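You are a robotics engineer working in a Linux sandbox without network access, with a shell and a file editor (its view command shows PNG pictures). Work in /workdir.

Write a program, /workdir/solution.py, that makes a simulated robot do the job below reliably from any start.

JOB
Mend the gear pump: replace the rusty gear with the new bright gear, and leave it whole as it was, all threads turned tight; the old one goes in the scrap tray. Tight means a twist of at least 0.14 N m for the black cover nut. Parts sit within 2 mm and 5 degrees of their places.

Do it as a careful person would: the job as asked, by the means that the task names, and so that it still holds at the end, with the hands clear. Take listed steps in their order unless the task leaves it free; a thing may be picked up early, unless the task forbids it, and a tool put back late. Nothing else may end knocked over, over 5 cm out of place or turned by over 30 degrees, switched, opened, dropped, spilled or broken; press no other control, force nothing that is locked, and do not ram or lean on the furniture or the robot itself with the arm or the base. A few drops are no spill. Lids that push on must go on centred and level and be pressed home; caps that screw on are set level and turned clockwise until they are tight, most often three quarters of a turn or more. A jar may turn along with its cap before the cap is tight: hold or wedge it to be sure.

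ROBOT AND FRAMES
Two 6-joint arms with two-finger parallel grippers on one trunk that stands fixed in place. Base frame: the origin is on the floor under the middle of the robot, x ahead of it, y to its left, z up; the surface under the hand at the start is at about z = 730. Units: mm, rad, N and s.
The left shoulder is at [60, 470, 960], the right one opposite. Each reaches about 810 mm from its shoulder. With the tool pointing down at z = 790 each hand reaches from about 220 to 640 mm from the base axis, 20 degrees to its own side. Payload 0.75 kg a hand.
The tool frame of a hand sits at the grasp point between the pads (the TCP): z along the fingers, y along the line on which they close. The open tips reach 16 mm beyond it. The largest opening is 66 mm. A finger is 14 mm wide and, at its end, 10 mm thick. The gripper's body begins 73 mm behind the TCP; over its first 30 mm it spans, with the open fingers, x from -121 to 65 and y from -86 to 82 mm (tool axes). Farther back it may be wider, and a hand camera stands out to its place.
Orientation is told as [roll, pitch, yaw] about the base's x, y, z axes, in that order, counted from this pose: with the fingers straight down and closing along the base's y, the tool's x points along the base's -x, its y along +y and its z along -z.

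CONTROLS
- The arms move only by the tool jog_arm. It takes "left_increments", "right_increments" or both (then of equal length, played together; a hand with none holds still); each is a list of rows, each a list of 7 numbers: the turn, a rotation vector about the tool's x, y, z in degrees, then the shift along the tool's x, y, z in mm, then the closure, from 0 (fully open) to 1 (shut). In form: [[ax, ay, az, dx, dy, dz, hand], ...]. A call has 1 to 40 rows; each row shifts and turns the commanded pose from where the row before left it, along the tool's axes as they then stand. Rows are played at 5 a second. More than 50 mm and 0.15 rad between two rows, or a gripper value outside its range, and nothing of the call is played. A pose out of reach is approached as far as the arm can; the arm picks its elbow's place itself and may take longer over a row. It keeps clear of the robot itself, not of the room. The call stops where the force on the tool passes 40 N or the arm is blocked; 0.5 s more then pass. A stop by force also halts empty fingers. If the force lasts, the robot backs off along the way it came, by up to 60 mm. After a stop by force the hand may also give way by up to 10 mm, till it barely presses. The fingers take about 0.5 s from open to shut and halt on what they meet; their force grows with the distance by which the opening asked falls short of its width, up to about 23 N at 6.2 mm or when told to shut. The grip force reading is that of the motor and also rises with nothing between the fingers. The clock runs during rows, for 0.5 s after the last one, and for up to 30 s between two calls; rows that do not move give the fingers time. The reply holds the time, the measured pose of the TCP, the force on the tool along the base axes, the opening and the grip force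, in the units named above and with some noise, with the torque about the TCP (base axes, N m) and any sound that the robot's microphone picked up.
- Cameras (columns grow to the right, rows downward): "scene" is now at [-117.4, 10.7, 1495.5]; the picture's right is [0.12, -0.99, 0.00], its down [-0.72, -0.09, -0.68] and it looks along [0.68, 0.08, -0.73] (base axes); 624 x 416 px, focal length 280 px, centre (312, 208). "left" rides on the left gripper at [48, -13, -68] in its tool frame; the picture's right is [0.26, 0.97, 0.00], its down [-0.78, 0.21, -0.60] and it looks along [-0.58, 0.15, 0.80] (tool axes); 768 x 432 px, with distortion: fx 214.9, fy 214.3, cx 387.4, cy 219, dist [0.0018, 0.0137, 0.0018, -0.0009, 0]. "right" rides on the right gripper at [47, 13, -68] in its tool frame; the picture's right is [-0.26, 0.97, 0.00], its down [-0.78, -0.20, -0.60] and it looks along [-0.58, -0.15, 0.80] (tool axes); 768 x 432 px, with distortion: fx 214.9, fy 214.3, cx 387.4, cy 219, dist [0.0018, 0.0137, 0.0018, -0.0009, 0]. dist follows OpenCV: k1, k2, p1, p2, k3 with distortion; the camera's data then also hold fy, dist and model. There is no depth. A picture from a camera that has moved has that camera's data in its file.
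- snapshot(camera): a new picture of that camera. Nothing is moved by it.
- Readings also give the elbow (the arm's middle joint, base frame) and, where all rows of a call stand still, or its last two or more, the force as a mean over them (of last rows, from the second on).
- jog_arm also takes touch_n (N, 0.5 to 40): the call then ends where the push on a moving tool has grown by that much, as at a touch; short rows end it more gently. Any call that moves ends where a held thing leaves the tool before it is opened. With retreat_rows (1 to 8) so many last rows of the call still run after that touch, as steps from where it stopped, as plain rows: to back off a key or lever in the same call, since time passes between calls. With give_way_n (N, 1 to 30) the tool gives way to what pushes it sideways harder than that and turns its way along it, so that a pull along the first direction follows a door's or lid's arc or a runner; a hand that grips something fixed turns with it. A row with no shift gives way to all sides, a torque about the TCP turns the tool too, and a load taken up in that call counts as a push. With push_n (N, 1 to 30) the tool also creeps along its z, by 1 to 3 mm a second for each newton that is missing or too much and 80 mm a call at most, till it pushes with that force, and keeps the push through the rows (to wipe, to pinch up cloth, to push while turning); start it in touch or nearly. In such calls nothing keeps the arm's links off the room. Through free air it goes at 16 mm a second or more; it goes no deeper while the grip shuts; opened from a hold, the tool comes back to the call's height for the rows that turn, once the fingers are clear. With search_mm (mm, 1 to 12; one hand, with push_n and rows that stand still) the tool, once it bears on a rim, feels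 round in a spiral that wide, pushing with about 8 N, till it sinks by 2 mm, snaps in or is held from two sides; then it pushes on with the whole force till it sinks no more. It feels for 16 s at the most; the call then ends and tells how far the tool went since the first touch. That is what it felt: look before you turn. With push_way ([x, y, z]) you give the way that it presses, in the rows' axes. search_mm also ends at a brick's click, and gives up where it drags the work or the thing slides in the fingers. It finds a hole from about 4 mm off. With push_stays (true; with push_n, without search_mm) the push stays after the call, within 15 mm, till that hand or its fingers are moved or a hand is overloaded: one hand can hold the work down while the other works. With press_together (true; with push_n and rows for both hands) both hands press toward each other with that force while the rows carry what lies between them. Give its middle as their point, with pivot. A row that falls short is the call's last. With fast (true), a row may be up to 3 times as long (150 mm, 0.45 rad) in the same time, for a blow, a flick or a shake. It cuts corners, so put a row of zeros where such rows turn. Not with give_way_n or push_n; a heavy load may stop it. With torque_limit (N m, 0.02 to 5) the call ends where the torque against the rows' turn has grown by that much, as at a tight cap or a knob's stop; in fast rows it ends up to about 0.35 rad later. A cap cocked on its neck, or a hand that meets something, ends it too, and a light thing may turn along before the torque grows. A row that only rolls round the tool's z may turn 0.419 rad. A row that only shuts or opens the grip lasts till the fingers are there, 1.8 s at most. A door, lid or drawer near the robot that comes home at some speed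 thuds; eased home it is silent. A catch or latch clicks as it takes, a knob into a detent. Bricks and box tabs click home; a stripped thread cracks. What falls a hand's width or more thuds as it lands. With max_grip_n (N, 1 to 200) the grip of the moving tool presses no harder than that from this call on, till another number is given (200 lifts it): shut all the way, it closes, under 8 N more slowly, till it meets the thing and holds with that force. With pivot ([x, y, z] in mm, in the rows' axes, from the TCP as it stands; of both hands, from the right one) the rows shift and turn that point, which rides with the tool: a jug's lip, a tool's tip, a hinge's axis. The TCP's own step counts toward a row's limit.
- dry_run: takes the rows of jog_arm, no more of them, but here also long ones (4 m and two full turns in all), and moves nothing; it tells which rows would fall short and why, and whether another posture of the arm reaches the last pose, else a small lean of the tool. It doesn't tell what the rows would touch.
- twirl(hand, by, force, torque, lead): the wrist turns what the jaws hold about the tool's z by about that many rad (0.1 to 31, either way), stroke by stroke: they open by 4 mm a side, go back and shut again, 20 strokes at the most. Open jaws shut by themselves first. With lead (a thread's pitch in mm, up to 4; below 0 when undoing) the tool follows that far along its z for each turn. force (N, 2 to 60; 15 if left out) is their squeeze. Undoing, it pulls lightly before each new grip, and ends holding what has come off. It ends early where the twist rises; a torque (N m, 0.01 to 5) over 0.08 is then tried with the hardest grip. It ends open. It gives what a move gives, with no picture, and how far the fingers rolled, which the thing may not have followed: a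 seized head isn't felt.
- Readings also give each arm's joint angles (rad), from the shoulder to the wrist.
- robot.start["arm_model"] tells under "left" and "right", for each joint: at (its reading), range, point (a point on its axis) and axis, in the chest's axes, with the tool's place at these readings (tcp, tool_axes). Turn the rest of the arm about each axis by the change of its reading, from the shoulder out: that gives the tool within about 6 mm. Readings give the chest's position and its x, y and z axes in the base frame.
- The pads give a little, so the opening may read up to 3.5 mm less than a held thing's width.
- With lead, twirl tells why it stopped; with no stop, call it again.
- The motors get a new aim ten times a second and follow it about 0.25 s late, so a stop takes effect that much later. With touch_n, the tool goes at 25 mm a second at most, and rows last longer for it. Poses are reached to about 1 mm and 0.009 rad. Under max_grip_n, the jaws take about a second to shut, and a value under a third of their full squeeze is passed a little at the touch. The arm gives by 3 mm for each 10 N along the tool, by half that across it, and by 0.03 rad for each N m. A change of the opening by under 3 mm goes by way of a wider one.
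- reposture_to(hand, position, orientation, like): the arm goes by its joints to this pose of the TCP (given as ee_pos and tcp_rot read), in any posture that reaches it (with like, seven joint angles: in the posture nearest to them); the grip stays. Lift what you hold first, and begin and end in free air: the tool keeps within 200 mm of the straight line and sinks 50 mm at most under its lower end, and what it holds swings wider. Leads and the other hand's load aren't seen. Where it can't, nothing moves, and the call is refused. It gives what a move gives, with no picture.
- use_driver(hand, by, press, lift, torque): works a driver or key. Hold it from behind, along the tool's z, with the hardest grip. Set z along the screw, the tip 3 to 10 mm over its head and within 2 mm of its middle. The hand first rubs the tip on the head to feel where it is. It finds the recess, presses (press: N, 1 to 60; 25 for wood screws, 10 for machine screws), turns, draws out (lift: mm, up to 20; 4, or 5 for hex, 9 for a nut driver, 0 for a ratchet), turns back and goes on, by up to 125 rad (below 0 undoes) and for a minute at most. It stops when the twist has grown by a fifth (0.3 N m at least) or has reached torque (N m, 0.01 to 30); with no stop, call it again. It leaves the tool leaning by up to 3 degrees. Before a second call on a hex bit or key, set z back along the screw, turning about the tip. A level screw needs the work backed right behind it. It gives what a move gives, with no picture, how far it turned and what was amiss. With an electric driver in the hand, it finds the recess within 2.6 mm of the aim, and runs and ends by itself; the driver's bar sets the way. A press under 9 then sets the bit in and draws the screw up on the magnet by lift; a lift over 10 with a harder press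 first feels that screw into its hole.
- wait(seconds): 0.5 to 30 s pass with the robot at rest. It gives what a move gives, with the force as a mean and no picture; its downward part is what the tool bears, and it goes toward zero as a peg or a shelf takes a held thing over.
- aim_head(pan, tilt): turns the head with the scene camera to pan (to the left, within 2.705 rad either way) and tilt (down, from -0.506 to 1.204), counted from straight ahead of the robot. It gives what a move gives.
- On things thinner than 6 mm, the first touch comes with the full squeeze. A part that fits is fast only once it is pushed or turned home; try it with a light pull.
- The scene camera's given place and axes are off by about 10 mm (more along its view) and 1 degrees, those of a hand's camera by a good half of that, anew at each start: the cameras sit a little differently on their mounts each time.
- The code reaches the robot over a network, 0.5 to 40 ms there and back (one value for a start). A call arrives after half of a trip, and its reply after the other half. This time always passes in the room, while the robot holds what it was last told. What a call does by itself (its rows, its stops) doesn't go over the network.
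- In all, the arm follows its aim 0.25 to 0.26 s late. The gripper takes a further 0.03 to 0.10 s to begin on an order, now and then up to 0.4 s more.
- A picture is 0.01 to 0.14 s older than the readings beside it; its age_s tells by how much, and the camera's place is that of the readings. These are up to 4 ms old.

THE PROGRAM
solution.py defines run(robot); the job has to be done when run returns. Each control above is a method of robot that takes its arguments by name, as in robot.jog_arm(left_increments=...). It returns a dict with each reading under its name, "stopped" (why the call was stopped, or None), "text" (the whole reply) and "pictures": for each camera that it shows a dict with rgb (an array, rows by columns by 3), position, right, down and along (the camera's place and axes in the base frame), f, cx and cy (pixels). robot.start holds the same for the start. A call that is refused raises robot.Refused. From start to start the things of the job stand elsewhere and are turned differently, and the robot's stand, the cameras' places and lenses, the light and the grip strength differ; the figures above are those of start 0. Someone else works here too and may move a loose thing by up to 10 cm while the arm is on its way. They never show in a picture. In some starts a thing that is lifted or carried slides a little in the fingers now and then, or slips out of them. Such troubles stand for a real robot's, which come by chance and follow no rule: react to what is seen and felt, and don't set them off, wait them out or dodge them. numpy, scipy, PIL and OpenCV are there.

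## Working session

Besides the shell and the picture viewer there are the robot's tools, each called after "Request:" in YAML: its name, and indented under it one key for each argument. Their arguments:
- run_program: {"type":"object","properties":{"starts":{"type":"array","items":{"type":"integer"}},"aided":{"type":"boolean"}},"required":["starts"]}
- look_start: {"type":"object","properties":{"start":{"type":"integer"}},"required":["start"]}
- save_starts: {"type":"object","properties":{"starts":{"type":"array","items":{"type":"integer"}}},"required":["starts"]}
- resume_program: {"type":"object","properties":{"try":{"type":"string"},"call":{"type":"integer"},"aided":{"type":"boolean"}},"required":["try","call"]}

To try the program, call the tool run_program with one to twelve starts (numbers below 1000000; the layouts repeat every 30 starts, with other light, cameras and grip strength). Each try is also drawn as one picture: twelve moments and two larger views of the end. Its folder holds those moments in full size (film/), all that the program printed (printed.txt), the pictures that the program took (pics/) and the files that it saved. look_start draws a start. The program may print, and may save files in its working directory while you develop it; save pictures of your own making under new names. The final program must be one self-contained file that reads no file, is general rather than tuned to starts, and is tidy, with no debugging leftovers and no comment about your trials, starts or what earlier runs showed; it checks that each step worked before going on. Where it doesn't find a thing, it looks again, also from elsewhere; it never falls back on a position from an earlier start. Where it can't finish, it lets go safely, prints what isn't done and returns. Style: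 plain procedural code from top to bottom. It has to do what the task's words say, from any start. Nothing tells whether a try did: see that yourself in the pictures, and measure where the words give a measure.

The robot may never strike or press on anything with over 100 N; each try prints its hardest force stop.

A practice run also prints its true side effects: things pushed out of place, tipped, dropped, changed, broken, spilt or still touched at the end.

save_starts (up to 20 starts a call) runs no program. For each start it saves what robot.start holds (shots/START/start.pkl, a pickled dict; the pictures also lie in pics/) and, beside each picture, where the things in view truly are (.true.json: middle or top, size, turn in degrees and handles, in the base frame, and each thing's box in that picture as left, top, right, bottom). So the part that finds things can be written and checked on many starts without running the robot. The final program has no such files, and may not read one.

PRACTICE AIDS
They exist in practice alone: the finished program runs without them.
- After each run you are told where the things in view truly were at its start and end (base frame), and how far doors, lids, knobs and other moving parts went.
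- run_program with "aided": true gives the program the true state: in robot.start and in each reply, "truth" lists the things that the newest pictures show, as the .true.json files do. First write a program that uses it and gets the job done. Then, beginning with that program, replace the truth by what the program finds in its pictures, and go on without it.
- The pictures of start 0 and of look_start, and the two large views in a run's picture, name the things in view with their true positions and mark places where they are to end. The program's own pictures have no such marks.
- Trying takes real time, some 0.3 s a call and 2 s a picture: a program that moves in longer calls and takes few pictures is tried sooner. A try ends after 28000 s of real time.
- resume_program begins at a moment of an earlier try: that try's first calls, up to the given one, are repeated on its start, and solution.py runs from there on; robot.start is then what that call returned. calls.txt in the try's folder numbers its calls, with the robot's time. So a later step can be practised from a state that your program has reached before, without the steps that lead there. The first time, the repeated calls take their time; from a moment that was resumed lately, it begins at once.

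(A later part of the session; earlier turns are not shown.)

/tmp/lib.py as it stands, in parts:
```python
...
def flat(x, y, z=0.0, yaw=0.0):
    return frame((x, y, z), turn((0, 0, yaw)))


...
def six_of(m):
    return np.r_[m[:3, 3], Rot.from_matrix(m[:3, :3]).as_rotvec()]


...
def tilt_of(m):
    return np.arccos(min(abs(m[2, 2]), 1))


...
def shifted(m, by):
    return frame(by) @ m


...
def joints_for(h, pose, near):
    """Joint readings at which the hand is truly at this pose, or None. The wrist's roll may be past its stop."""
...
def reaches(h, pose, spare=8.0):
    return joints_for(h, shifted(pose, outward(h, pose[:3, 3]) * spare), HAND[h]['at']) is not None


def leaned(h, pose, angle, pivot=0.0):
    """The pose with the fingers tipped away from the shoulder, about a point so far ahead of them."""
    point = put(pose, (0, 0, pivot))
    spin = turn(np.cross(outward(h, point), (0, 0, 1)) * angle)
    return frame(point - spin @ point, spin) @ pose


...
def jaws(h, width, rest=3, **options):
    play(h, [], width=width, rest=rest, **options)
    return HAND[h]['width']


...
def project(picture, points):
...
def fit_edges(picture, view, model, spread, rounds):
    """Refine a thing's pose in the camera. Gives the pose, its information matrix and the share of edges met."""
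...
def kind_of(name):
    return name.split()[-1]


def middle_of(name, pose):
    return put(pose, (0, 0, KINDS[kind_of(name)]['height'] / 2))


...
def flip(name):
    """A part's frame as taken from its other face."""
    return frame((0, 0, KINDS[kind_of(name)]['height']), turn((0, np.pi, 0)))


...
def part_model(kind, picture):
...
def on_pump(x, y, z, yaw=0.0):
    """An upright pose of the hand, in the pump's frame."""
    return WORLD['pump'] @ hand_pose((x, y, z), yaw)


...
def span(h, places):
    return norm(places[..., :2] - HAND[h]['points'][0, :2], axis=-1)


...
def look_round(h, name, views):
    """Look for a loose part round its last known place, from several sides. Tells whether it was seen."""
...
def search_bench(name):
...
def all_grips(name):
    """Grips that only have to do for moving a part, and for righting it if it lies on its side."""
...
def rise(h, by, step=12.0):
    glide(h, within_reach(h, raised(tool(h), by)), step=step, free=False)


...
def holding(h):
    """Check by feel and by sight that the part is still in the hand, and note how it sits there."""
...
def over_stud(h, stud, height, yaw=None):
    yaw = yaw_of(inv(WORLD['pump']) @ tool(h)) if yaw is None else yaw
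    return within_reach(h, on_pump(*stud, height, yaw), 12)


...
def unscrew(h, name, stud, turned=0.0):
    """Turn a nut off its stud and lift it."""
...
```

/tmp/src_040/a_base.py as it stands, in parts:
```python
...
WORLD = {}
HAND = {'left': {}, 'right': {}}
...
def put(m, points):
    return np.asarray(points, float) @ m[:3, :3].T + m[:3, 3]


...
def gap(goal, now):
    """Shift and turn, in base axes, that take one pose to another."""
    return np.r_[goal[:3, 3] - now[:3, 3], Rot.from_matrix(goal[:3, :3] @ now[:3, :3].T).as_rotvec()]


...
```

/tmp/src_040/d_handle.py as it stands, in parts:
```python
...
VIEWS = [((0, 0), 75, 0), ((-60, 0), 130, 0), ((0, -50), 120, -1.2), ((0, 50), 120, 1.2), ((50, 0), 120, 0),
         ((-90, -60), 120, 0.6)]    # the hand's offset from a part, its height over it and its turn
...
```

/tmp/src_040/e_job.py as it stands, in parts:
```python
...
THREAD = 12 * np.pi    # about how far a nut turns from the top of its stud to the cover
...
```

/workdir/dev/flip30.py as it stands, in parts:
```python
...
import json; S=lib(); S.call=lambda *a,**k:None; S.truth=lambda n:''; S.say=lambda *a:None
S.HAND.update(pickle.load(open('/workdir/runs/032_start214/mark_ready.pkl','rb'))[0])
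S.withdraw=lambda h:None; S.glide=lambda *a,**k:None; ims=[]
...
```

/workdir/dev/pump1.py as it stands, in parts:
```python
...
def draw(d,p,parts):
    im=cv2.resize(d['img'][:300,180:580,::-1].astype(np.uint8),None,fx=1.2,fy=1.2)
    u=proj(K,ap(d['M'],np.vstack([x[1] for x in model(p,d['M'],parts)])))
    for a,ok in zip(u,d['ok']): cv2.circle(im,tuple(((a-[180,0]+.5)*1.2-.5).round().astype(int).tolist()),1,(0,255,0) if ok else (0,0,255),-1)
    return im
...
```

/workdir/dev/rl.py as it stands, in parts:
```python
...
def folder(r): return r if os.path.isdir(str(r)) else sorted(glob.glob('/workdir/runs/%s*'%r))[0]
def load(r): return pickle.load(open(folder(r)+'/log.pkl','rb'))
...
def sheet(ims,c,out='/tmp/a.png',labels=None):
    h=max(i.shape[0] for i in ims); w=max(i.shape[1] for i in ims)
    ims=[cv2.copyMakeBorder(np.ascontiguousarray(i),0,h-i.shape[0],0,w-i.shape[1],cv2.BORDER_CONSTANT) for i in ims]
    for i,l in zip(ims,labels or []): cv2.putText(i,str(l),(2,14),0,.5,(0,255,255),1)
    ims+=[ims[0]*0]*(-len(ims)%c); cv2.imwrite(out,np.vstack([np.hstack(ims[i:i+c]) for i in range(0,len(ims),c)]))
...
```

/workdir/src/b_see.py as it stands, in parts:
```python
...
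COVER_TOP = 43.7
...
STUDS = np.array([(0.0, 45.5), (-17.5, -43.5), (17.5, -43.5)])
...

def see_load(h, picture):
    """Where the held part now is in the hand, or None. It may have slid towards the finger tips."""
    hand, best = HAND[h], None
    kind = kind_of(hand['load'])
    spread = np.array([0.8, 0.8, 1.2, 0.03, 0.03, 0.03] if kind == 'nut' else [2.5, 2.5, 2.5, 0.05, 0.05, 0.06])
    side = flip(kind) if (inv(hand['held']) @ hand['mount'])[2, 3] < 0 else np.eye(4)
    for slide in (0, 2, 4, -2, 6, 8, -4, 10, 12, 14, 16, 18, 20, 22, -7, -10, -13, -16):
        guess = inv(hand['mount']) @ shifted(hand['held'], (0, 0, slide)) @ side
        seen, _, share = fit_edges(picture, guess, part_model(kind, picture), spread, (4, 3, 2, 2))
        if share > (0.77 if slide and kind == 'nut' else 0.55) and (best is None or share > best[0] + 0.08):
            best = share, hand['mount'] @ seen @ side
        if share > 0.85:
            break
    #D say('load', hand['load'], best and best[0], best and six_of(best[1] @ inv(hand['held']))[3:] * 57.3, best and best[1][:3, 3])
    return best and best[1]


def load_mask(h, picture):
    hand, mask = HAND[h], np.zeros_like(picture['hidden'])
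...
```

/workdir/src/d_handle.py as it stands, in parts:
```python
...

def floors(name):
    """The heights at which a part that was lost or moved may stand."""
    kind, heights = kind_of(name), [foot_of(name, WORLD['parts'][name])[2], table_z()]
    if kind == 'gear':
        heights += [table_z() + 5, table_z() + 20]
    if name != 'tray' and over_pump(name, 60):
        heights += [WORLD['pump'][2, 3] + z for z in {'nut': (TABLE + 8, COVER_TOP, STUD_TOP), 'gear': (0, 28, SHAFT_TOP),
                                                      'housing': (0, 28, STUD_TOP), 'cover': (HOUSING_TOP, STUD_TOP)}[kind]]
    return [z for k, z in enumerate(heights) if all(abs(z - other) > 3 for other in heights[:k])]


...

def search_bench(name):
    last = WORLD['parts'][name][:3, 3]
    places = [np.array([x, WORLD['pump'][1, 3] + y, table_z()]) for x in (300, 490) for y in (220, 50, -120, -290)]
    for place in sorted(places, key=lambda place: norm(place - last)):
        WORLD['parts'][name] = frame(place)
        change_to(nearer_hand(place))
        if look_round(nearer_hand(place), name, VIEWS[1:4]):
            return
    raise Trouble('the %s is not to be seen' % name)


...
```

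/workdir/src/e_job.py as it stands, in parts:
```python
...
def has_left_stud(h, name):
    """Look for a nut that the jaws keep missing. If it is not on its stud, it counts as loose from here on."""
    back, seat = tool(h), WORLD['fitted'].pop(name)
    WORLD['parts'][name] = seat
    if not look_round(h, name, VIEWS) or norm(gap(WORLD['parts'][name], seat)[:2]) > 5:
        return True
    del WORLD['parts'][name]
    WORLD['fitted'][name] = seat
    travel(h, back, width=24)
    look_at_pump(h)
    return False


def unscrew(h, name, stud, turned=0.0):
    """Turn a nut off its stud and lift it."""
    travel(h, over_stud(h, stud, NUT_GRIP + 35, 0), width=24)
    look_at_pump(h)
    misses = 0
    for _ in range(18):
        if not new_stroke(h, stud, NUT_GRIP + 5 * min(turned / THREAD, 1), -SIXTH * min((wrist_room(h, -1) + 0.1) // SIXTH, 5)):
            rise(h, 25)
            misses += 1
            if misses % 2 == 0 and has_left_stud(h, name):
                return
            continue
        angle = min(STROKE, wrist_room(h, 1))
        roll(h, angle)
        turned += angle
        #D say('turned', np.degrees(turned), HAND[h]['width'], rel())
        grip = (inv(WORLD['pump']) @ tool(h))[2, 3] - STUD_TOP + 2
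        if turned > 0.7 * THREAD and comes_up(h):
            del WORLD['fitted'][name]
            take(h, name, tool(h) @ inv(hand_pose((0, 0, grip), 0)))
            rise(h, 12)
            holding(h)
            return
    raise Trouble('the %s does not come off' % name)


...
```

```bash
cd /workdir && grep -v "seen \[\|pump view\|sight\|run down\|regrip" runs/042_start399/notes.txt | awk -F: '$1>=690' | cut -c1-150 | sed -n 8,62p; echo; grep -v "seen \[\|pump view\|sight\|run down\|regrip" runs/042_start337/notes.txt | awk -F: '$1>=540' | cut -c1-130 | grep "lowered\|height\|on stud\|first turn\|None\|at grip" | head -50
```

```text
762: first turn [-17.47 -43.14  67.01  -1.61  -0.1  178.43] [-5.4  5.  -6. ] 12.2
814: twists [0.   0.09 0.25 0.25 0.24 0.26 0.29] 12.2 12.5 [-18.92 -42.82  64.11  -2.73  -0.95  39.17]
821: twists [0.   0.17 0.24 0.33] 12.2 12.4 [-19.02 -42.02  63.51  -2.73   0.4   97.25]
838: at grip third nut [-0.95  0.79 -0.32  0.56  0.74 -0.27] [-89.62 250.69 -29.42  -0.55  -0.74   1.34]
841: load third nut 0.85 [ 0.12 -0.22 -0.31] [ 0.29  0.52 17.72]
843: load third nut 0.85 [-0.15 -0.03 -0.17] [ 0.08  0.59 18.  ]
846: load third nut 0.85 [-0.67  0.23  0.03] [-0.11  0.74 18.12]
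861: nut on stud [-0.23  0.08 51.09] [ 7.6 -8.   5.7]
863: first turn [  15.78  -41.29   68.78   11.76   -9.21 -178.7 ] [ 4.1 -4.2  3.8] 12.0
871: load third nut 0.85 [ 0.14 -0.6  -0.29] [-0.98  0.67 17.1 ]
880: nut on stud [ 0.56  0.44 50.2 ] [ 3.9 -3.8 12.8]
882: first turn [ 16.45 -42.5   67.51 -10.62   7.06 179.55] [ 6.6 -6.2  7.3] 12.0
887: load third nut 0.65 [-0.63  0.07 -0.61] [-0.63  0.67 17.41]
906: nut on stud [ 0.84 -1.71 51.41] [-5.6  2.8 10.9]
908: first turn [ 15.38 -44.13  68.31 -11.32   7.46 179.23] [-8.2  9.5 -0.7] 11.9
913: load third nut 0.8 [-1.16  0.07  0.3 ] [-0.96  0.69 15.84]
919: nut on stud [-0.08  0.21 52.14] [2.3 0.7 6.7]
921: first turn [ 16.22 -42.51  67.36 -11.92   5.04 179.35] [-4.9  5.4  0.5] 11.9
931: load third nut 0.85 [ 0.44 -0.22 -0.09] [-0.66  0.7  16.56]
940: nut on stud [-0.75  0.56 50.79] [-13.4  11.4   3.8]
942: first turn [ 15.15 -42.23  68.79 -10.39   5.37 179.3 ] [ 4.9 -6.5  2. ] 12.0
950: load third nut 0.85 [ 0.1   0.13 -0.22] [ 0.76  0.83 17.21]
962: nut on stud [ 0.94 -1.75 51.91] [ 7.5 -6.1  9.8]
964: first turn [ 13.79 -42.49  66.78  -9.66   4.67 179.62] [-5.8  5.2  5.3] 12.0
969: load third nut 0.85 [-0.37  0.24  0.17] [ 0.58  1.   16.71]
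975: nut on stud [ 0.33  0.24 52.58] [ 2.4 -1.   3.4]
977: first turn [ 15.69 -42.44  68.24 -10.98   5.02 179.29] [-3.1  3.   1.4] 12.0
986: load third nut 0.85 [ 0.6  -0.14 -0.32] [-0.24  0.73 16.23]
997: load third nut 0.85 [ 0.25 -0.11 -0.1 ] [-0.3   0.71 16.28]
997: set down third nut [ 1.17 -0.25  1.74] 0.25 [-123.85  250.22  -29.24   -1.83   -0.37    1.05]
1013: at grip third nut [ 0.48 -0.14  0.31 -0.14  0.24 -0.14] [-124.09  249.33  -29.57    0.14   -0.24    1.85]
1016: load third nut 0.85 [-0.28  0.2   0.02] [-0.56  0.51 17.28]
1018: load third nut 0.85 [-0.25  0.07 -0.09] [-0.67  0.58 17.44]
1021: load third nut 0.85 [-0.56  0.37 -0.01] [-0.55  0.58 17.13]
1031: nut on stud [-0.26  0.2  51.34] [-8.8  8.   4.5]
1033: first turn [  15.93  -42.02   69.29    9.48   -6.62 -179.6 ] [-1.5 -0.4 -0.3] 11.9
1039: load third nut 0.85 [-0.39  0.17  0.14] [-0.2   0.76 17.48]
1049: nut on stud [ 0.5   0.07 52.08] [-11.1   9.2   4.2]
1051: first turn [ 16.07 -42.05  66.12  -9.35   6.46 179.25] [-8.7  7.3 -2.6] 12.9
1119: twists fail [0.   0.01 0.   0.02 0.06 0.01 0.08 0.11 0.1  0.08 0.12 0.13 0.08 0.07 0.07 0.06 0.05 0.04 0.03 0.03 0.08] 12.6 12.9 [ 15.87 -41.74 
1130: twists [ 0.   -0.02  0.16  0.23  0.26  0.33] 12.6 12.6 [ 15.67 -44.65  66.07 -10.17   0.59  90.61]
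1138: twists [0.   0.22 0.28 0.3 ] 12.6 12.8 [ 15.29 -42.92  63.66  -9.24   0.11  88.6 ]
1141: MARK nuts_on

543: lowered new gear (0, 0, 0) [ -0.1   -0.46   2.65  -0.47  -0.18 -72.18] [-13.7  15.5   4.2]
545:    height 2.52 ['[0, 16, 15] y-90 t0', '[0, -16, 15] y-108 t0']
548: lowered new gear (1.2, 0, 1) [ -0.15  -0.41   2.23  -0.33  -0.08 -67.71] [-1.1 -0.3  1. ]
550:    height 2.82 ['[0, 16, 15] y-90 t0', '[0, -16, 15] y-103 t0']
552: lowered new gear (-1.2, 0, -1) [  0.45   0.14   5.37  -0.14  -0.18 -76.28] [-2.6  5.9  2.1]
554:    height 4.77 ['[0, 16, 15] y-90 t0', '[0, -16, 17] y-112 t1']
558: lowered new gear (0, 1.2, -1) [  0.27   0.66   2.75   0.08  -1.06 -75.86] [-4.   3.4  2.2]
560:    height 2.68 ['[0, 16, 15] y-90 t0', '[0, -16, 15] y-112 t1']
563: lowered new gear (0, -1.2, 1) [  0.28  -0.56   1.67   0.26   0.35 -67.79] [-12.5  15.7   5.1]
565:    height 1.56 ['[0, 16, 15] y-91 t0', '[0, -16, 15] y-101 t0']
587: at grip housing [-0.82  0.58 -0.06  0.49 -0.09  0.26] [-118.2    88.59  -21.88   -0.49    0.09   -0.69]
618: lowered housing (0, 0, 0) [ 0.39 -0.63  0.79 -0.16 -0.15  0.03] [ 0.6  0.4 10.5]
620:    height 0.77 ['[0, 0, 15] y-90 t0']
640: at grip cover [-0.21 -0.19  0.59  0.38  0.37 -0.23] [-112.51  176.09  -30.25   -0.38   -0.37   -0.5 ]
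663: lowered cover (0, 0, 0) [-0.39  0.59 -0.7  -0.02  0.29 -0.13] [-6.4  8.3  6.7]
665:    height -0.34 ['[0, 0, 37] y-90 t0']
683: at grip first nut [ 0.34  0.13 -0.03  0.44  0.24  0.24] [-124.61  249.64  -29.9    -0.44   -0.24   -0.72]
686: load first nut None None None
688: load first nut None None None
691: load first nut None None None
700: nut on stud [-0.81 -0.17 51.16] [-1.6 -1.2  6.9]
702: first turn [  -2.88   48.75   70.21    0.34    2.53 -177.97] [-4.   4.1 -0.2] 12.3
710: load first nut None None None
719: nut on stud [ 0.09 -0.26 50.75] [ 3.  -3.6  9.6]
721: first turn [  -1.12   49.32   70.77    0.65    2.06 -178.81] [ 1.4 -1.9  0.6] 12.3
729: load first nut None None None
735: nut on stud [ 0.51 -0.21 50.58] [ 4.5 -4.3  9.5]
737: first turn [  -3.64   49.81   70.22    0.56    1.19 -178.39] [ 3.9 -3.3  0.7] 12.3
743: load first nut None None None
751: nut on stud [-0.98 -0.84 50.56] [ 5.4 -6.  13.2]
753: first turn [  -3.56   48.28   70.     -0.08    2.13 -178.8 ] [-2.9  4.1  0.5] 12.3
761: load first nut None None None
769: nut on stud [-0.17  1.6  51.22] [-0.6  0.6  7.4]
771: first turn [  -2.08   49.7    70.99    1.17    2.39 -177.98] [-2.5  1.3  0.6] 12.3
779: load first nut None None None
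789: nut on stud [ 1.07 -1.93 50.08] [ 4.5 -1.7  7.5]
791: first turn [  -1.95   45.34   68.24    0.98    1.37 -178.95] [1.  0.9 1.7] 12.3
855: at grip second nut [ 0.35  0.94 -0.53  0.3   0.45  0.2 ] [-88.6  249.94 -29.    -0.31  -0.44  -0.38]
871: nut on stud [-1.1  -0.16 50.03] [ 3.4 -4.6 11. ]
873: first turn [-19.91 -44.    68.93  -0.92  -3.09 174.71] [-4.   4.1  1.5] 12.3
943: at grip third nut [ 0.45 -0.05 -0.06  0.3   0.65  0.46] [-154.49  249.12  -29.95   -0.3    -0.65   -1.2 ]
961: nut on stud [-0.77 -0.38 49.84] [-10.8  12.    3.9]
963: first turn [ 18.83 -43.7   67.01   0.21  -3.13 177.66] [-1.8  3.5  4. ] 12.1
```

```bash
cd /workdir && cat > /tmp/l.py <<'E'
import sys; sys.path.insert(0,'/workdir/dev'); from rl import *
S=lib(); ims=[];lab=[]
for r,ns in (('042_start337',(686,691,710,761)),('041_start329',(658,663,678)),('042_start399',(846,))):
    for e in load(r):
        if e['n'] in ns and e['name']=='snapshot':
            p=pic(S,e); H=S.HAND['left']; best=None
            sp=np.array([0.8,0.8,1.2,0.03,0.03,0.03])
            out=[]
            for dx in (-4,-2,0,2,4):
                g=np.linalg.inv(H['mount'])@S.shifted(H['held'],(dx,0,0))
                seen,_,share=S.fit_edges(p,g,S.part_model('nut',p),sp,(4,3,2,2)); out.append((round(float(share),2),(H['mount']@seen)[:3,3].round(1).tolist()))
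            print(r,e['n'],H['held'][:3,3],H['mount'][:3,3],out)
            g=np.linalg.inv(H['mount'])@H['held']; seen,_,share=S.fit_edges(p,g,S.part_model('nut',p),sp,(4,3,2,2))
            p['rgb']=cv2.convertScaleAbs(p['rgb'],alpha=1.8)
            c=S.project(p,seen[:3,3]).astype(int); ims.append(draw(S,p,seen,4,(c[0]-40,c[1]-45,c[0]+40,c[1]+35))); lab.append('%s %d'%(r[-3:],e['n']))
sheet(ims,4,labels=lab)
E
python /tmp/l.py
```

```text
042_start337 686 [ 4.24  0.08 19.13] [ 53.   -13.91 -67.56] [(0.85, [-0.9, 0.5, 18.7]), (0.6, [2.0, -0.1, 18.4]), (0.45, [3.3, 0.4, 16.7]), (0.0, [6.2, 0.1, 19.1]), (0.0, [8.2, 0.1, 19.1])]
042_start337 691 [ 4.24  0.08 19.13] [ 53.   -13.91 -67.56] [(0.25, [0.0, 1.6, 19.7]), (0.3, [1.6, 0.4, 18.3]), (0.2, [5.0, 0.0, 19.9]), (0.2, [5.6, -0.2, 18.6]), (0.14, [8.4, 1.1, 19.4])]
042_start337 710 [ 4.24  0.08 19.13] [ 53.   -13.91 -67.56] [(0.85, [-0.4, 0.4, 18.0]), (0.3, [1.8, 0.5, 18.1]), (0.1, [3.4, 0.8, 17.3]), (0.05, [5.7, -0.2, 18.6]), (0.25, [9.0, -1.1, 20.6])]
042_start337 761 [ 4.24  0.08 19.13] [ 53.   -13.91 -67.56] [(0.85, [-0.2, 0.3, 17.4]), (0.3, [1.3, 0.8, 18.0]), (0.05, [3.4, -0.4, 17.9]), (0.05, [6.4, 0.2, 19.4]), (0.05, [8.2, 0.1, 19.1])]
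041_start329 658 [ 3.17  0.07 18.29] [ 55.39 -17.37 -73.83] [(0.85, [-0.9, 0.4, 19.4]), (0.9, [-0.5, 0.3, 18.9]), (0.25, [3.5, 0.4, 18.1]), (0.3, [4.1, 0.2, 17.2]), (0.0, [7.2, 0.1, 18.3])]
041_start329 663 [ 3.17  0.07 18.29] [ 55.39 -17.37 -73.83] [(0.85, [-0.8, 0.3, 19.2]), (0.85, [-0.5, 0.2, 18.7]), (0.2, [2.8, 0.0, 17.7]), (0.2, [4.0, -0.3, 16.4]), (0.05, [6.4, -0.4, 17.7])]
041_start329 678 [ 3.17  0.07 18.29] [ 55.39 -17.37 -73.83] [(0.9, [-0.3, 0.4, 19.6]), (0.9, [0.0, 0.3, 19.1]), (0.2, [3.2, 0.1, 18.4]), (0.2, [4.4, -0.1, 17.0]), (0.25, [7.8, -0.8, 19.1])]
042_start399 846 [ 0.08  0.59 18.  ] [ 50.17  -9.8  -72.93] [(0.0, [-3.9, 0.6, 18.0]), (0.85, [-0.5, 0.8, 18.7]), (0.85, [-0.1, 0.8, 18.2]), (0.35, [2.5, 0.9, 17.9]), (0.45, [3.9, 0.1, 16.5])]
```

View /tmp/a.png

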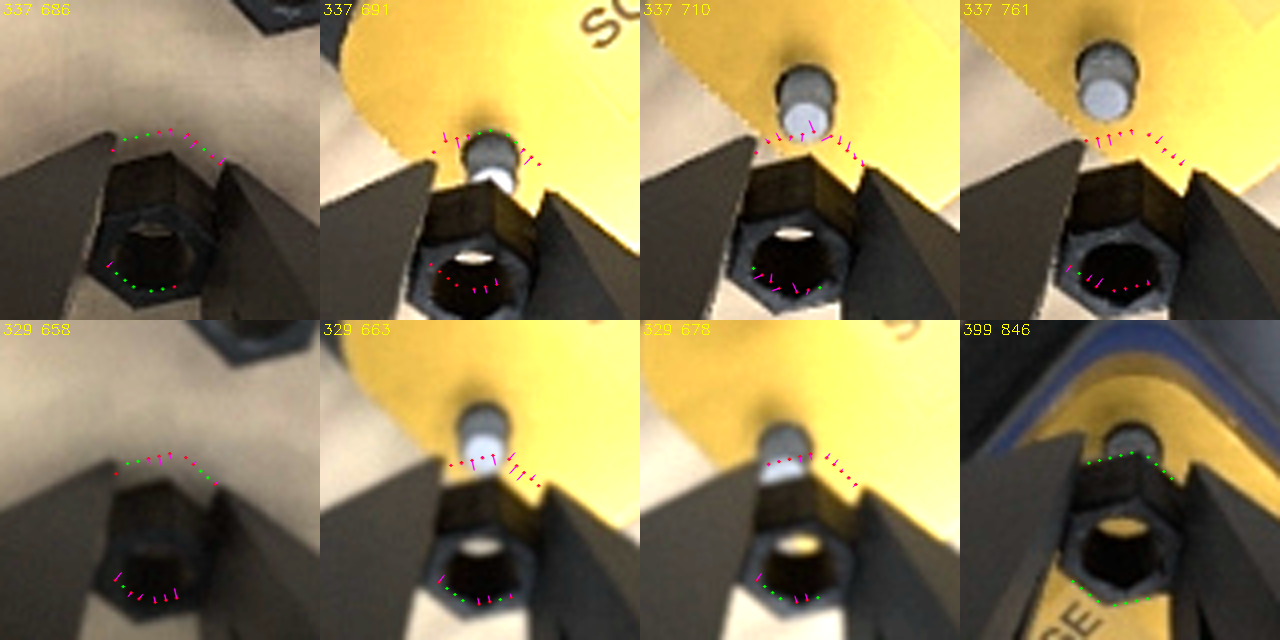

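```bash
cd /workdir && python - <<'E'
import sys,re; sys.path.insert(0,'dev'); from ed import *
fun('b_see','see_load','''
def see_load(h, picture):
    """Where the held part now is in the hand, or None. It may have slid towards the finger tips, or along the jaws."""
    hand, best = HAND[h], None
    kind = kind_of(hand['load'])
    spread = np.array([0.8, 0.8, 1.2, 0.03, 0.03, 0.03] if kind == 'nut' else [2.5, 2.5, 2.5, 0.05, 0.05, 0.06])
    side = flip(kind) if (inv(hand['held']) @ hand['mount'])[2, 3] < 0 else np.eye(4)
    slides = [(0, 0, z) for z in (0, 2, 4, -2, 6, 8, -4, 10, 12, 14, 16, 18, 20, 22, -7, -10, -13, -16)]
    for slide in slides + [(x, 0, 0) for x in (-2, 2, -4, 4, -6, 6)]:
        guess = inv(hand['mount']) @ shifted(hand['held'], slide) @ side
        seen, _, share = fit_edges(picture, guess, part_model(kind, picture), spread, (4, 3, 2, 2))
        if share > (0.77 if any(slide) and kind == 'nut' else 0.55) and (best is None or share > best[0] + 0.08):
            best = share, hand['mount'] @ seen @ side
        if share > 0.85:
            break
    #D say('load', hand['load'], best and best[0], best and six_of(best[1] @ inv(hand['held']))[3:] * 57.3, best and best[1][:3, 3])
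    return best and best[1]
''')
sub('d_handle','''def floors(name):''','''def stud_under(name):
    """The stud that a nut was last seen on, or None."""
    place = put(inv(WORLD['pump']), middle_of(name, WORLD['parts'][name]))
    on = [stud for stud in STUDS if kind_of(name) == 'nut' and norm(place[:2] - stud) < 10 and place[2] > COVER_TOP]
    return on[0] if on else None


def floors(name):''')
sub('d_handle','''        search_bench(name)
        return False
    choices = choices or all_grips(name)
''','''        search_bench(name)
        return False
    if stud_under(name) is not None:    # the thread may still hold it
        unscrew(h, name, stud_under(name), THREAD)
        return HAND[h]['load'] is not None
    choices = choices or all_grips(name)
''')
sub('e_job',"""    if not look_round(h, name, VIEWS) or norm(gap(WORLD['parts'][name], seat)[:2]) > 5:""","""    if not look_round(h, name, VIEWS) or stud_under(name) is None:""")
sub('e_job','''    """Turn a nut off its stud and lift it."""
''','''    """Turn a nut off its stud and lift it."""
    WORLD['parts'].pop(name, None)
    WORLD['fitted'][name] = WORLD['pump'] @ flat(*stud, COVER_TOP)
''')
sub('e_job','''            rise(h, 12)
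            holding(h)
            return
''','''            rise(h, 25, step=6.0)
            holding(h)
            return
''')
E
grep -h "first turn" runs/0*_start309/notes.txt runs/042_start369/notes.txt runs/0*_start209/notes.txt runs/0*_start9/notes.txt runs/0*_start129/notes.txt 2>/dev/null| cut -c1-100
cat > /tmp/l.py <<'E'
import sys; sys.path.insert(0,'/workdir/dev'); from rl import *
S=lib()
for r in ('039_start309','042_start369','042_start399','042_start339'):
    hands,world,n=pickle.load(open(folder(r)+'/mark_ready.pkl','rb'))
    for h in hands: S.HAND[h].clear(); S.HAND[h].update(hands[h])
    S.WORLD.clear(); S.WORLD.update(world); H=S.HAND['left']
    print(r,'offsets',np.degrees(H['offsets']),'span',S.span('left',S.put(S.WORLD['pump'],(*S.STUDS[2],0))))
    for z in (64,70,79,95):
        p=S.over_stud('left',S.STUDS[2],z,0); q=S.joints_for('left',p,H['at']); print('  z',z,'lean %.1f'%np.degrees(S.tilt_of(p)),q,end='')
        for spare in (4,1):
            a=next(a for a in np.arange(0,.7,.01) if S.reaches('left',S.leaned('left',S.on_pump(*S.STUDS[2],z,0),a,12),spare)); print('  spare',spare,'%.1f'%np.degrees(a),S.joints_for('left',S.leaned('left',S.on_pump(*S.STUDS[2],z,0),a,12),H['at'])[2].round(2),end='')
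        print()
print(H['range'])
E
python /tmp/l.py
```

```text
646: first turn [   1.63   45.81   68.34    0.21    3.25 -173.87] [-5.6  4.1 -5.8] 12.4
736: first turn [-17.67 -42.61  68.17  -3.64   1.83 177.8 ] [ 0.5 -1.1 -1.9] 12.2
830: first turn [  18.05  -42.19   67.53    9.33   -8.46 -179.06] [ 2.9 -3.   0.2] 12.9
710: first turn [   0.71   45.79   67.6     1.33    1.66 -173.84] [-2.   1.7  0.7] 11.9
838: first turn [-18.49 -42.99  66.99  -4.53   2.03 177.99] [-3.6  3.3  0.4] 12.2
927: first turn [  16.5   -42.94   70.54   10.03   -7.93 -178.39] [-2.9  1.8 -0.6] 12.6
569: first turn [   0.47   45.63   67.8     0.69    1.44 -174.48] [-1.3  2.8  0.3] 12.1
754: first turn [-15.72 -43.4   69.77  -5.14   1.35 177.87] [-10.7  10.4  -1.7] 12.1
767: first turn [-16.33 -43.2   65.77  -1.73   0.77 177.47] [ 6.1 -7.1 10.2] 12.0
695: first turn [   0.25   45.42   67.7     1.58    1.55 -174.62] [-1.4  1.4  0.7] 12.0
777: first turn [-17.92 -42.71  67.04  -3.65   1.99 178.72] [ 3.  -1.7  4.5] 12.4
861: first turn [  16.62  -42.2    69.08   11.34   -7.45 -179.04] [-7.1  5.4 -2.3] 12.8
039_start309 offsets [ 2.38  0.42 -0.34 -5.26 -1.8  -2.39] span 620.273478107157
  z 64 lean 8.6 [0.76 1.04 0.6  0.09 1.38 0.82]  spare 4 6.9 0.48  spare 1 6.3 0.42
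  z 70 lean 8.6 [0.76 1.04 0.59 0.09 1.4  0.82]  spare 4 6.9 0.46  spare 1 6.3 0.39
  z 79 lean 8.6 [0.76 1.03 0.57 0.09 1.43 0.82]  spare 4 7.4 0.48  spare 1 6.3 0.34
  z 95 lean 10.0 [0.76 0.98 0.61 0.09 1.4  0.82]  spare 4 8.0 0.46  spare 1 7.4 0.4
042_start369 offsets [ 2.48  0.32 -0.43 -5.24 -1.56 -2.23] span 620.4534908428274
  z 64 lean 8.6 [0.76 1.04 0.6  0.09 1.38 0.82]  spare 4 6.9 0.47  spare 1 6.3 0.41
  z 70 lean 8.6 [0.76 1.04 0.58 0.09 1.4  0.82]  spare 4 6.9 0.45  spare 1 6.3 0.38
  z 79 lean 8.6 [0.76 1.03 0.56 0.09 1.43 0.82]  spare 4 7.4 0.47  spare 1 6.9 0.41
  z 95 lean 10.0 [0.76 0.99 0.6  0.09 1.41 0.82]  spare 4 8.0 0.45  spare 1 7.4 0.39
042_start399 offsets [ 2.5   0.35 -0.23 -5.22 -1.83 -2.31] span 620.2331594530067
  z 64 lean 8.6 [0.76 1.04 0.6  0.09 1.38 0.82]  spare 4 6.9 0.48  spare 1 6.3 0.42
  z 70 lean 8.6 [0.76 1.04 0.59 0.09 1.4  0.82]  spare 4 6.9 0.46  spare 1 6.3 0.4
  z 79 lean 8.6 [0.76 1.03 0.56 0.09 1.43 0.82]  spare 4 7.4 0.48  spare 1 6.3 0.34
  z 95 lean 10.0 [0.76 0.98 0.61 0.09 1.4  0.82]  spare 4 8.0 0.46  spare 1 6.9 0.32
042_start339 offsets [ 2.34  0.46 -0.33 -5.25 -1.9  -2.61] span 620.5368819944637
  z 64 lean 8.6 [0.76 1.04 0.6  0.09 1.38 0.82]  spare 4 6.9 0.47  spare 1 6.3 0.41
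  z 70 lean 8.6 [0.76 1.04 0.59 0.09 1.4  0.82]  spare 4 6.9 0.45  spare 1 6.3 0.39
  z 79 lean 8.6 [0.76 1.03 0.56 0.09 1.43 0.82]  spare 4 7.4 0.47  spare 1 6.3 0.33
  z 95 lean 10.0 [0.76 0.98 0.61 0.09 1.41 0.82]  spare 4 8.0 0.46  spare 1 7.4 0.4
[[-3.05  3.05]
 [-1.82  1.22]
 [ 0.03  3.11]
 [-3.05  3.05]
 [-1.83  2.2 ]
 [-3.05  3.05]]
```

```bash
cd /workdir; ls; ls runs | tail -20; diff -rq src /tmp/src_040; wc -l src/*.py solution.py; cmp solution.py /tmp/final_040.py
```

```text
dev
pics
runs
shots
solution.py
src
start0
041_start324
041_start325
041_start326
041_start327
041_start328
041_start329
041_start330
041_start331
042_start332
042_start333
042_start334
042_start335
042_start336
042_start337
042_start338
042_start339
042_start363
042_start364
042_start369
042_start399
Files src/a_base.py and /tmp/src_040/a_base.py differ
Files src/b_see.py and /tmp/src_040/b_see.py differ
Files src/d_handle.py and /tmp/src_040/d_handle.py differ
Files src/e_job.py and /tmp/src_040/e_job.py differ
   369 src/a_base.py
   676 src/b_see.py
   244 src/c_task.py
   428 src/d_handle.py
   419 src/e_job.py
  2087 solution.py
  4223 total
```

```bash
cd /workdir; diff -ru /tmp/src_040 src | grep -v pycache
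```

```text
diff -ru /tmp/src_040/a_base.py src/a_base.py
--- /tmp/src_040/a_base.py	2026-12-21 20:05:53.682321579 +0000
+++ src/a_base.py	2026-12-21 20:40:50.854915647 +0000
@@ -7,7 +7,7 @@
 
 JOINTS = [0, 1, 3, 4, 5, 6]
 OPENING = 66.0
-REACH = 635.0    # how far from the base's axis a thing can be handled
+REACH = 580.0    # how far from the base's axis a thing is handled with ease
 SHAKE = np.array([0.4, 2.5, 2.0, 0.2, 0.3, 0.2])    # what it costs to turn each joint back
 DOWN = np.diag([-1.0, 1.0, -1.0])
 
diff -ru /tmp/src_040/b_see.py src/b_see.py
--- /tmp/src_040/b_see.py	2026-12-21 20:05:53.682358529 +0000
+++ src/b_see.py	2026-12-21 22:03:05.822012416 +0000
@@ -216,11 +216,11 @@
 
 
 def find_patch(picture, view, centre, half, colour, length, breadth, slack):
-    """Middle and direction of the patch of that colour and size within reach, or None. Its long side lies along y."""
+    """Pose of the patch of that colour and size, with its long side along y, or None. A far one has to fit better."""
     colours, seen, grid = plan_view(picture, view, centre, half, 2.0)
-    found = [(abs(long - length) + abs(short - breadth), *middle, yaw)
+    found = [(abs(long - length) + abs(short - breadth) + 0.5 * max(norm(middle) - REACH, 0), *middle, yaw)
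              for middle, yaw, long, short, area in patches(opened((colour(colours) > 0.5) & seen, 3), grid)
-             if area > 0.45 * length * breadth and norm(middle) < REACH]
+             if area > 0.45 * length * breadth]
     if not found or min(found)[0] > slack:
         return None
     _, x, y, yaw = min(found)
@@ -573,15 +573,16 @@
 
 
 def see_load(h, picture):
-    """Where the held part now is in the hand, or None. It may have slid towards the finger tips."""
+    """Where the held part now is in the hand, or None. It may have slid towards the finger tips, or along the jaws."""
     hand, best = HAND[h], None
     kind = kind_of(hand['load'])
     spread = np.array([0.8, 0.8, 1.2, 0.03, 0.03, 0.03] if kind == 'nut' else [2.5, 2.5, 2.5, 0.05, 0.05, 0.06])
     side = flip(kind) if (inv(hand['held']) @ hand['mount'])[2, 3] < 0 else np.eye(4)
-    for slide in (0, 2, 4, -2, 6, 8, -4, 10, 12, 14, 16, 18, 20, 22, -7, -10, -13, -16):
-        guess = inv(hand['mount']) @ shifted(hand['held'], (0, 0, slide)) @ side
+    slides = [(0, 0, z) for z in (0, 2, 4, -2, 6, 8, -4, 10, 12, 14, 16, 18, 20, 22, -7, -10, -13, -16)]
+    for slide in slides + [(x, 0, 0) for x in (-2, 2, -4, 4, -6, 6)]:
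+        guess = inv(hand['mount']) @ shifted(hand['held'], slide) @ side
         seen, _, share = fit_edges(picture, guess, part_model(kind, picture), spread, (4, 3, 2, 2))
-        if share > (0.77 if slide and kind == 'nut' else 0.55) and (best is None or share > best[0] + 0.08):
+        if share > (0.77 if any(slide) and kind == 'nut' else 0.55) and (best is None or share > best[0] + 0.08):
             best = share, hand['mount'] @ seen @ side
         if share > 0.85:
             break
diff -ru /tmp/src_040/d_handle.py src/d_handle.py
--- /tmp/src_040/d_handle.py	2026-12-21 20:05:53.682415520 +0000
+++ src/d_handle.py	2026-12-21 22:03:05.823895166 +0000
@@ -8,6 +8,13 @@
     return beside(middle_of(name, WORLD['parts'][name]), WORLD['pump'], (31, 58)) < margin
 
 
+def stud_under(name):
+    """The stud that a nut was last seen on, or None."""
+    place = put(inv(WORLD['pump']), middle_of(name, WORLD['parts'][name]))
+    on = [stud for stud in STUDS if kind_of(name) == 'nut' and norm(place[:2] - stud) < 10 and place[2] > COVER_TOP]
+    return on[0] if on else None
+
+
 def floors(name):
     """The heights at which a part that was lost or moved may stand."""
     kind, heights = kind_of(name), [foot_of(name, WORLD['parts'][name])[2], table_z()]
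@@ -283,6 +290,9 @@
     if not look_round(h, name, VIEWS):
         search_bench(name)
         return False
+    if stud_under(name) is not None:    # the thread may still hold it
+        unscrew(h, name, stud_under(name), THREAD)
+        return HAND[h]['load'] is not None
     choices = choices or all_grips(name)
     grip = best_grip(h, name, choices, goal)
     if grip is None:
diff -ru /tmp/src_040/e_job.py src/e_job.py
--- /tmp/src_040/e_job.py	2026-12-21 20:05:53.682452424 +0000
+++ src/e_job.py	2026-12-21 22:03:05.825882358 +0000
@@ -61,7 +61,7 @@
     """Look for a nut that the jaws keep missing. If it is not on its stud, it counts as loose from here on."""
     back, seat = tool(h), WORLD['fitted'].pop(name)
     WORLD['parts'][name] = seat
-    if not look_round(h, name, VIEWS) or norm(gap(WORLD['parts'][name], seat)[:2]) > 5:
+    if not look_round(h, name, VIEWS) or stud_under(name) is None:
         return True
     del WORLD['parts'][name]
     WORLD['fitted'][name] = seat
@@ -72,6 +72,8 @@
 
 def unscrew(h, name, stud, turned=0.0):
     """Turn a nut off its stud and lift it."""
+    WORLD['parts'].pop(name, None)
+    WORLD['fitted'][name] = WORLD['pump'] @ flat(*stud, COVER_TOP)
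     travel(h, over_stud(h, stud, NUT_GRIP + 35, 0), width=24)
     look_at_pump(h)
     misses = 0
@@ -90,7 +92,7 @@
         if turned > 0.7 * THREAD and comes_up(h):
             del WORLD['fitted'][name]
             take(h, name, tool(h) @ inv(hand_pose((0, 0, grip), 0)))
-            rise(h, 12)
+            rise(h, 25, step=6.0)
             holding(h)
             return
     raise Trouble('the %s does not come off' % name)
```

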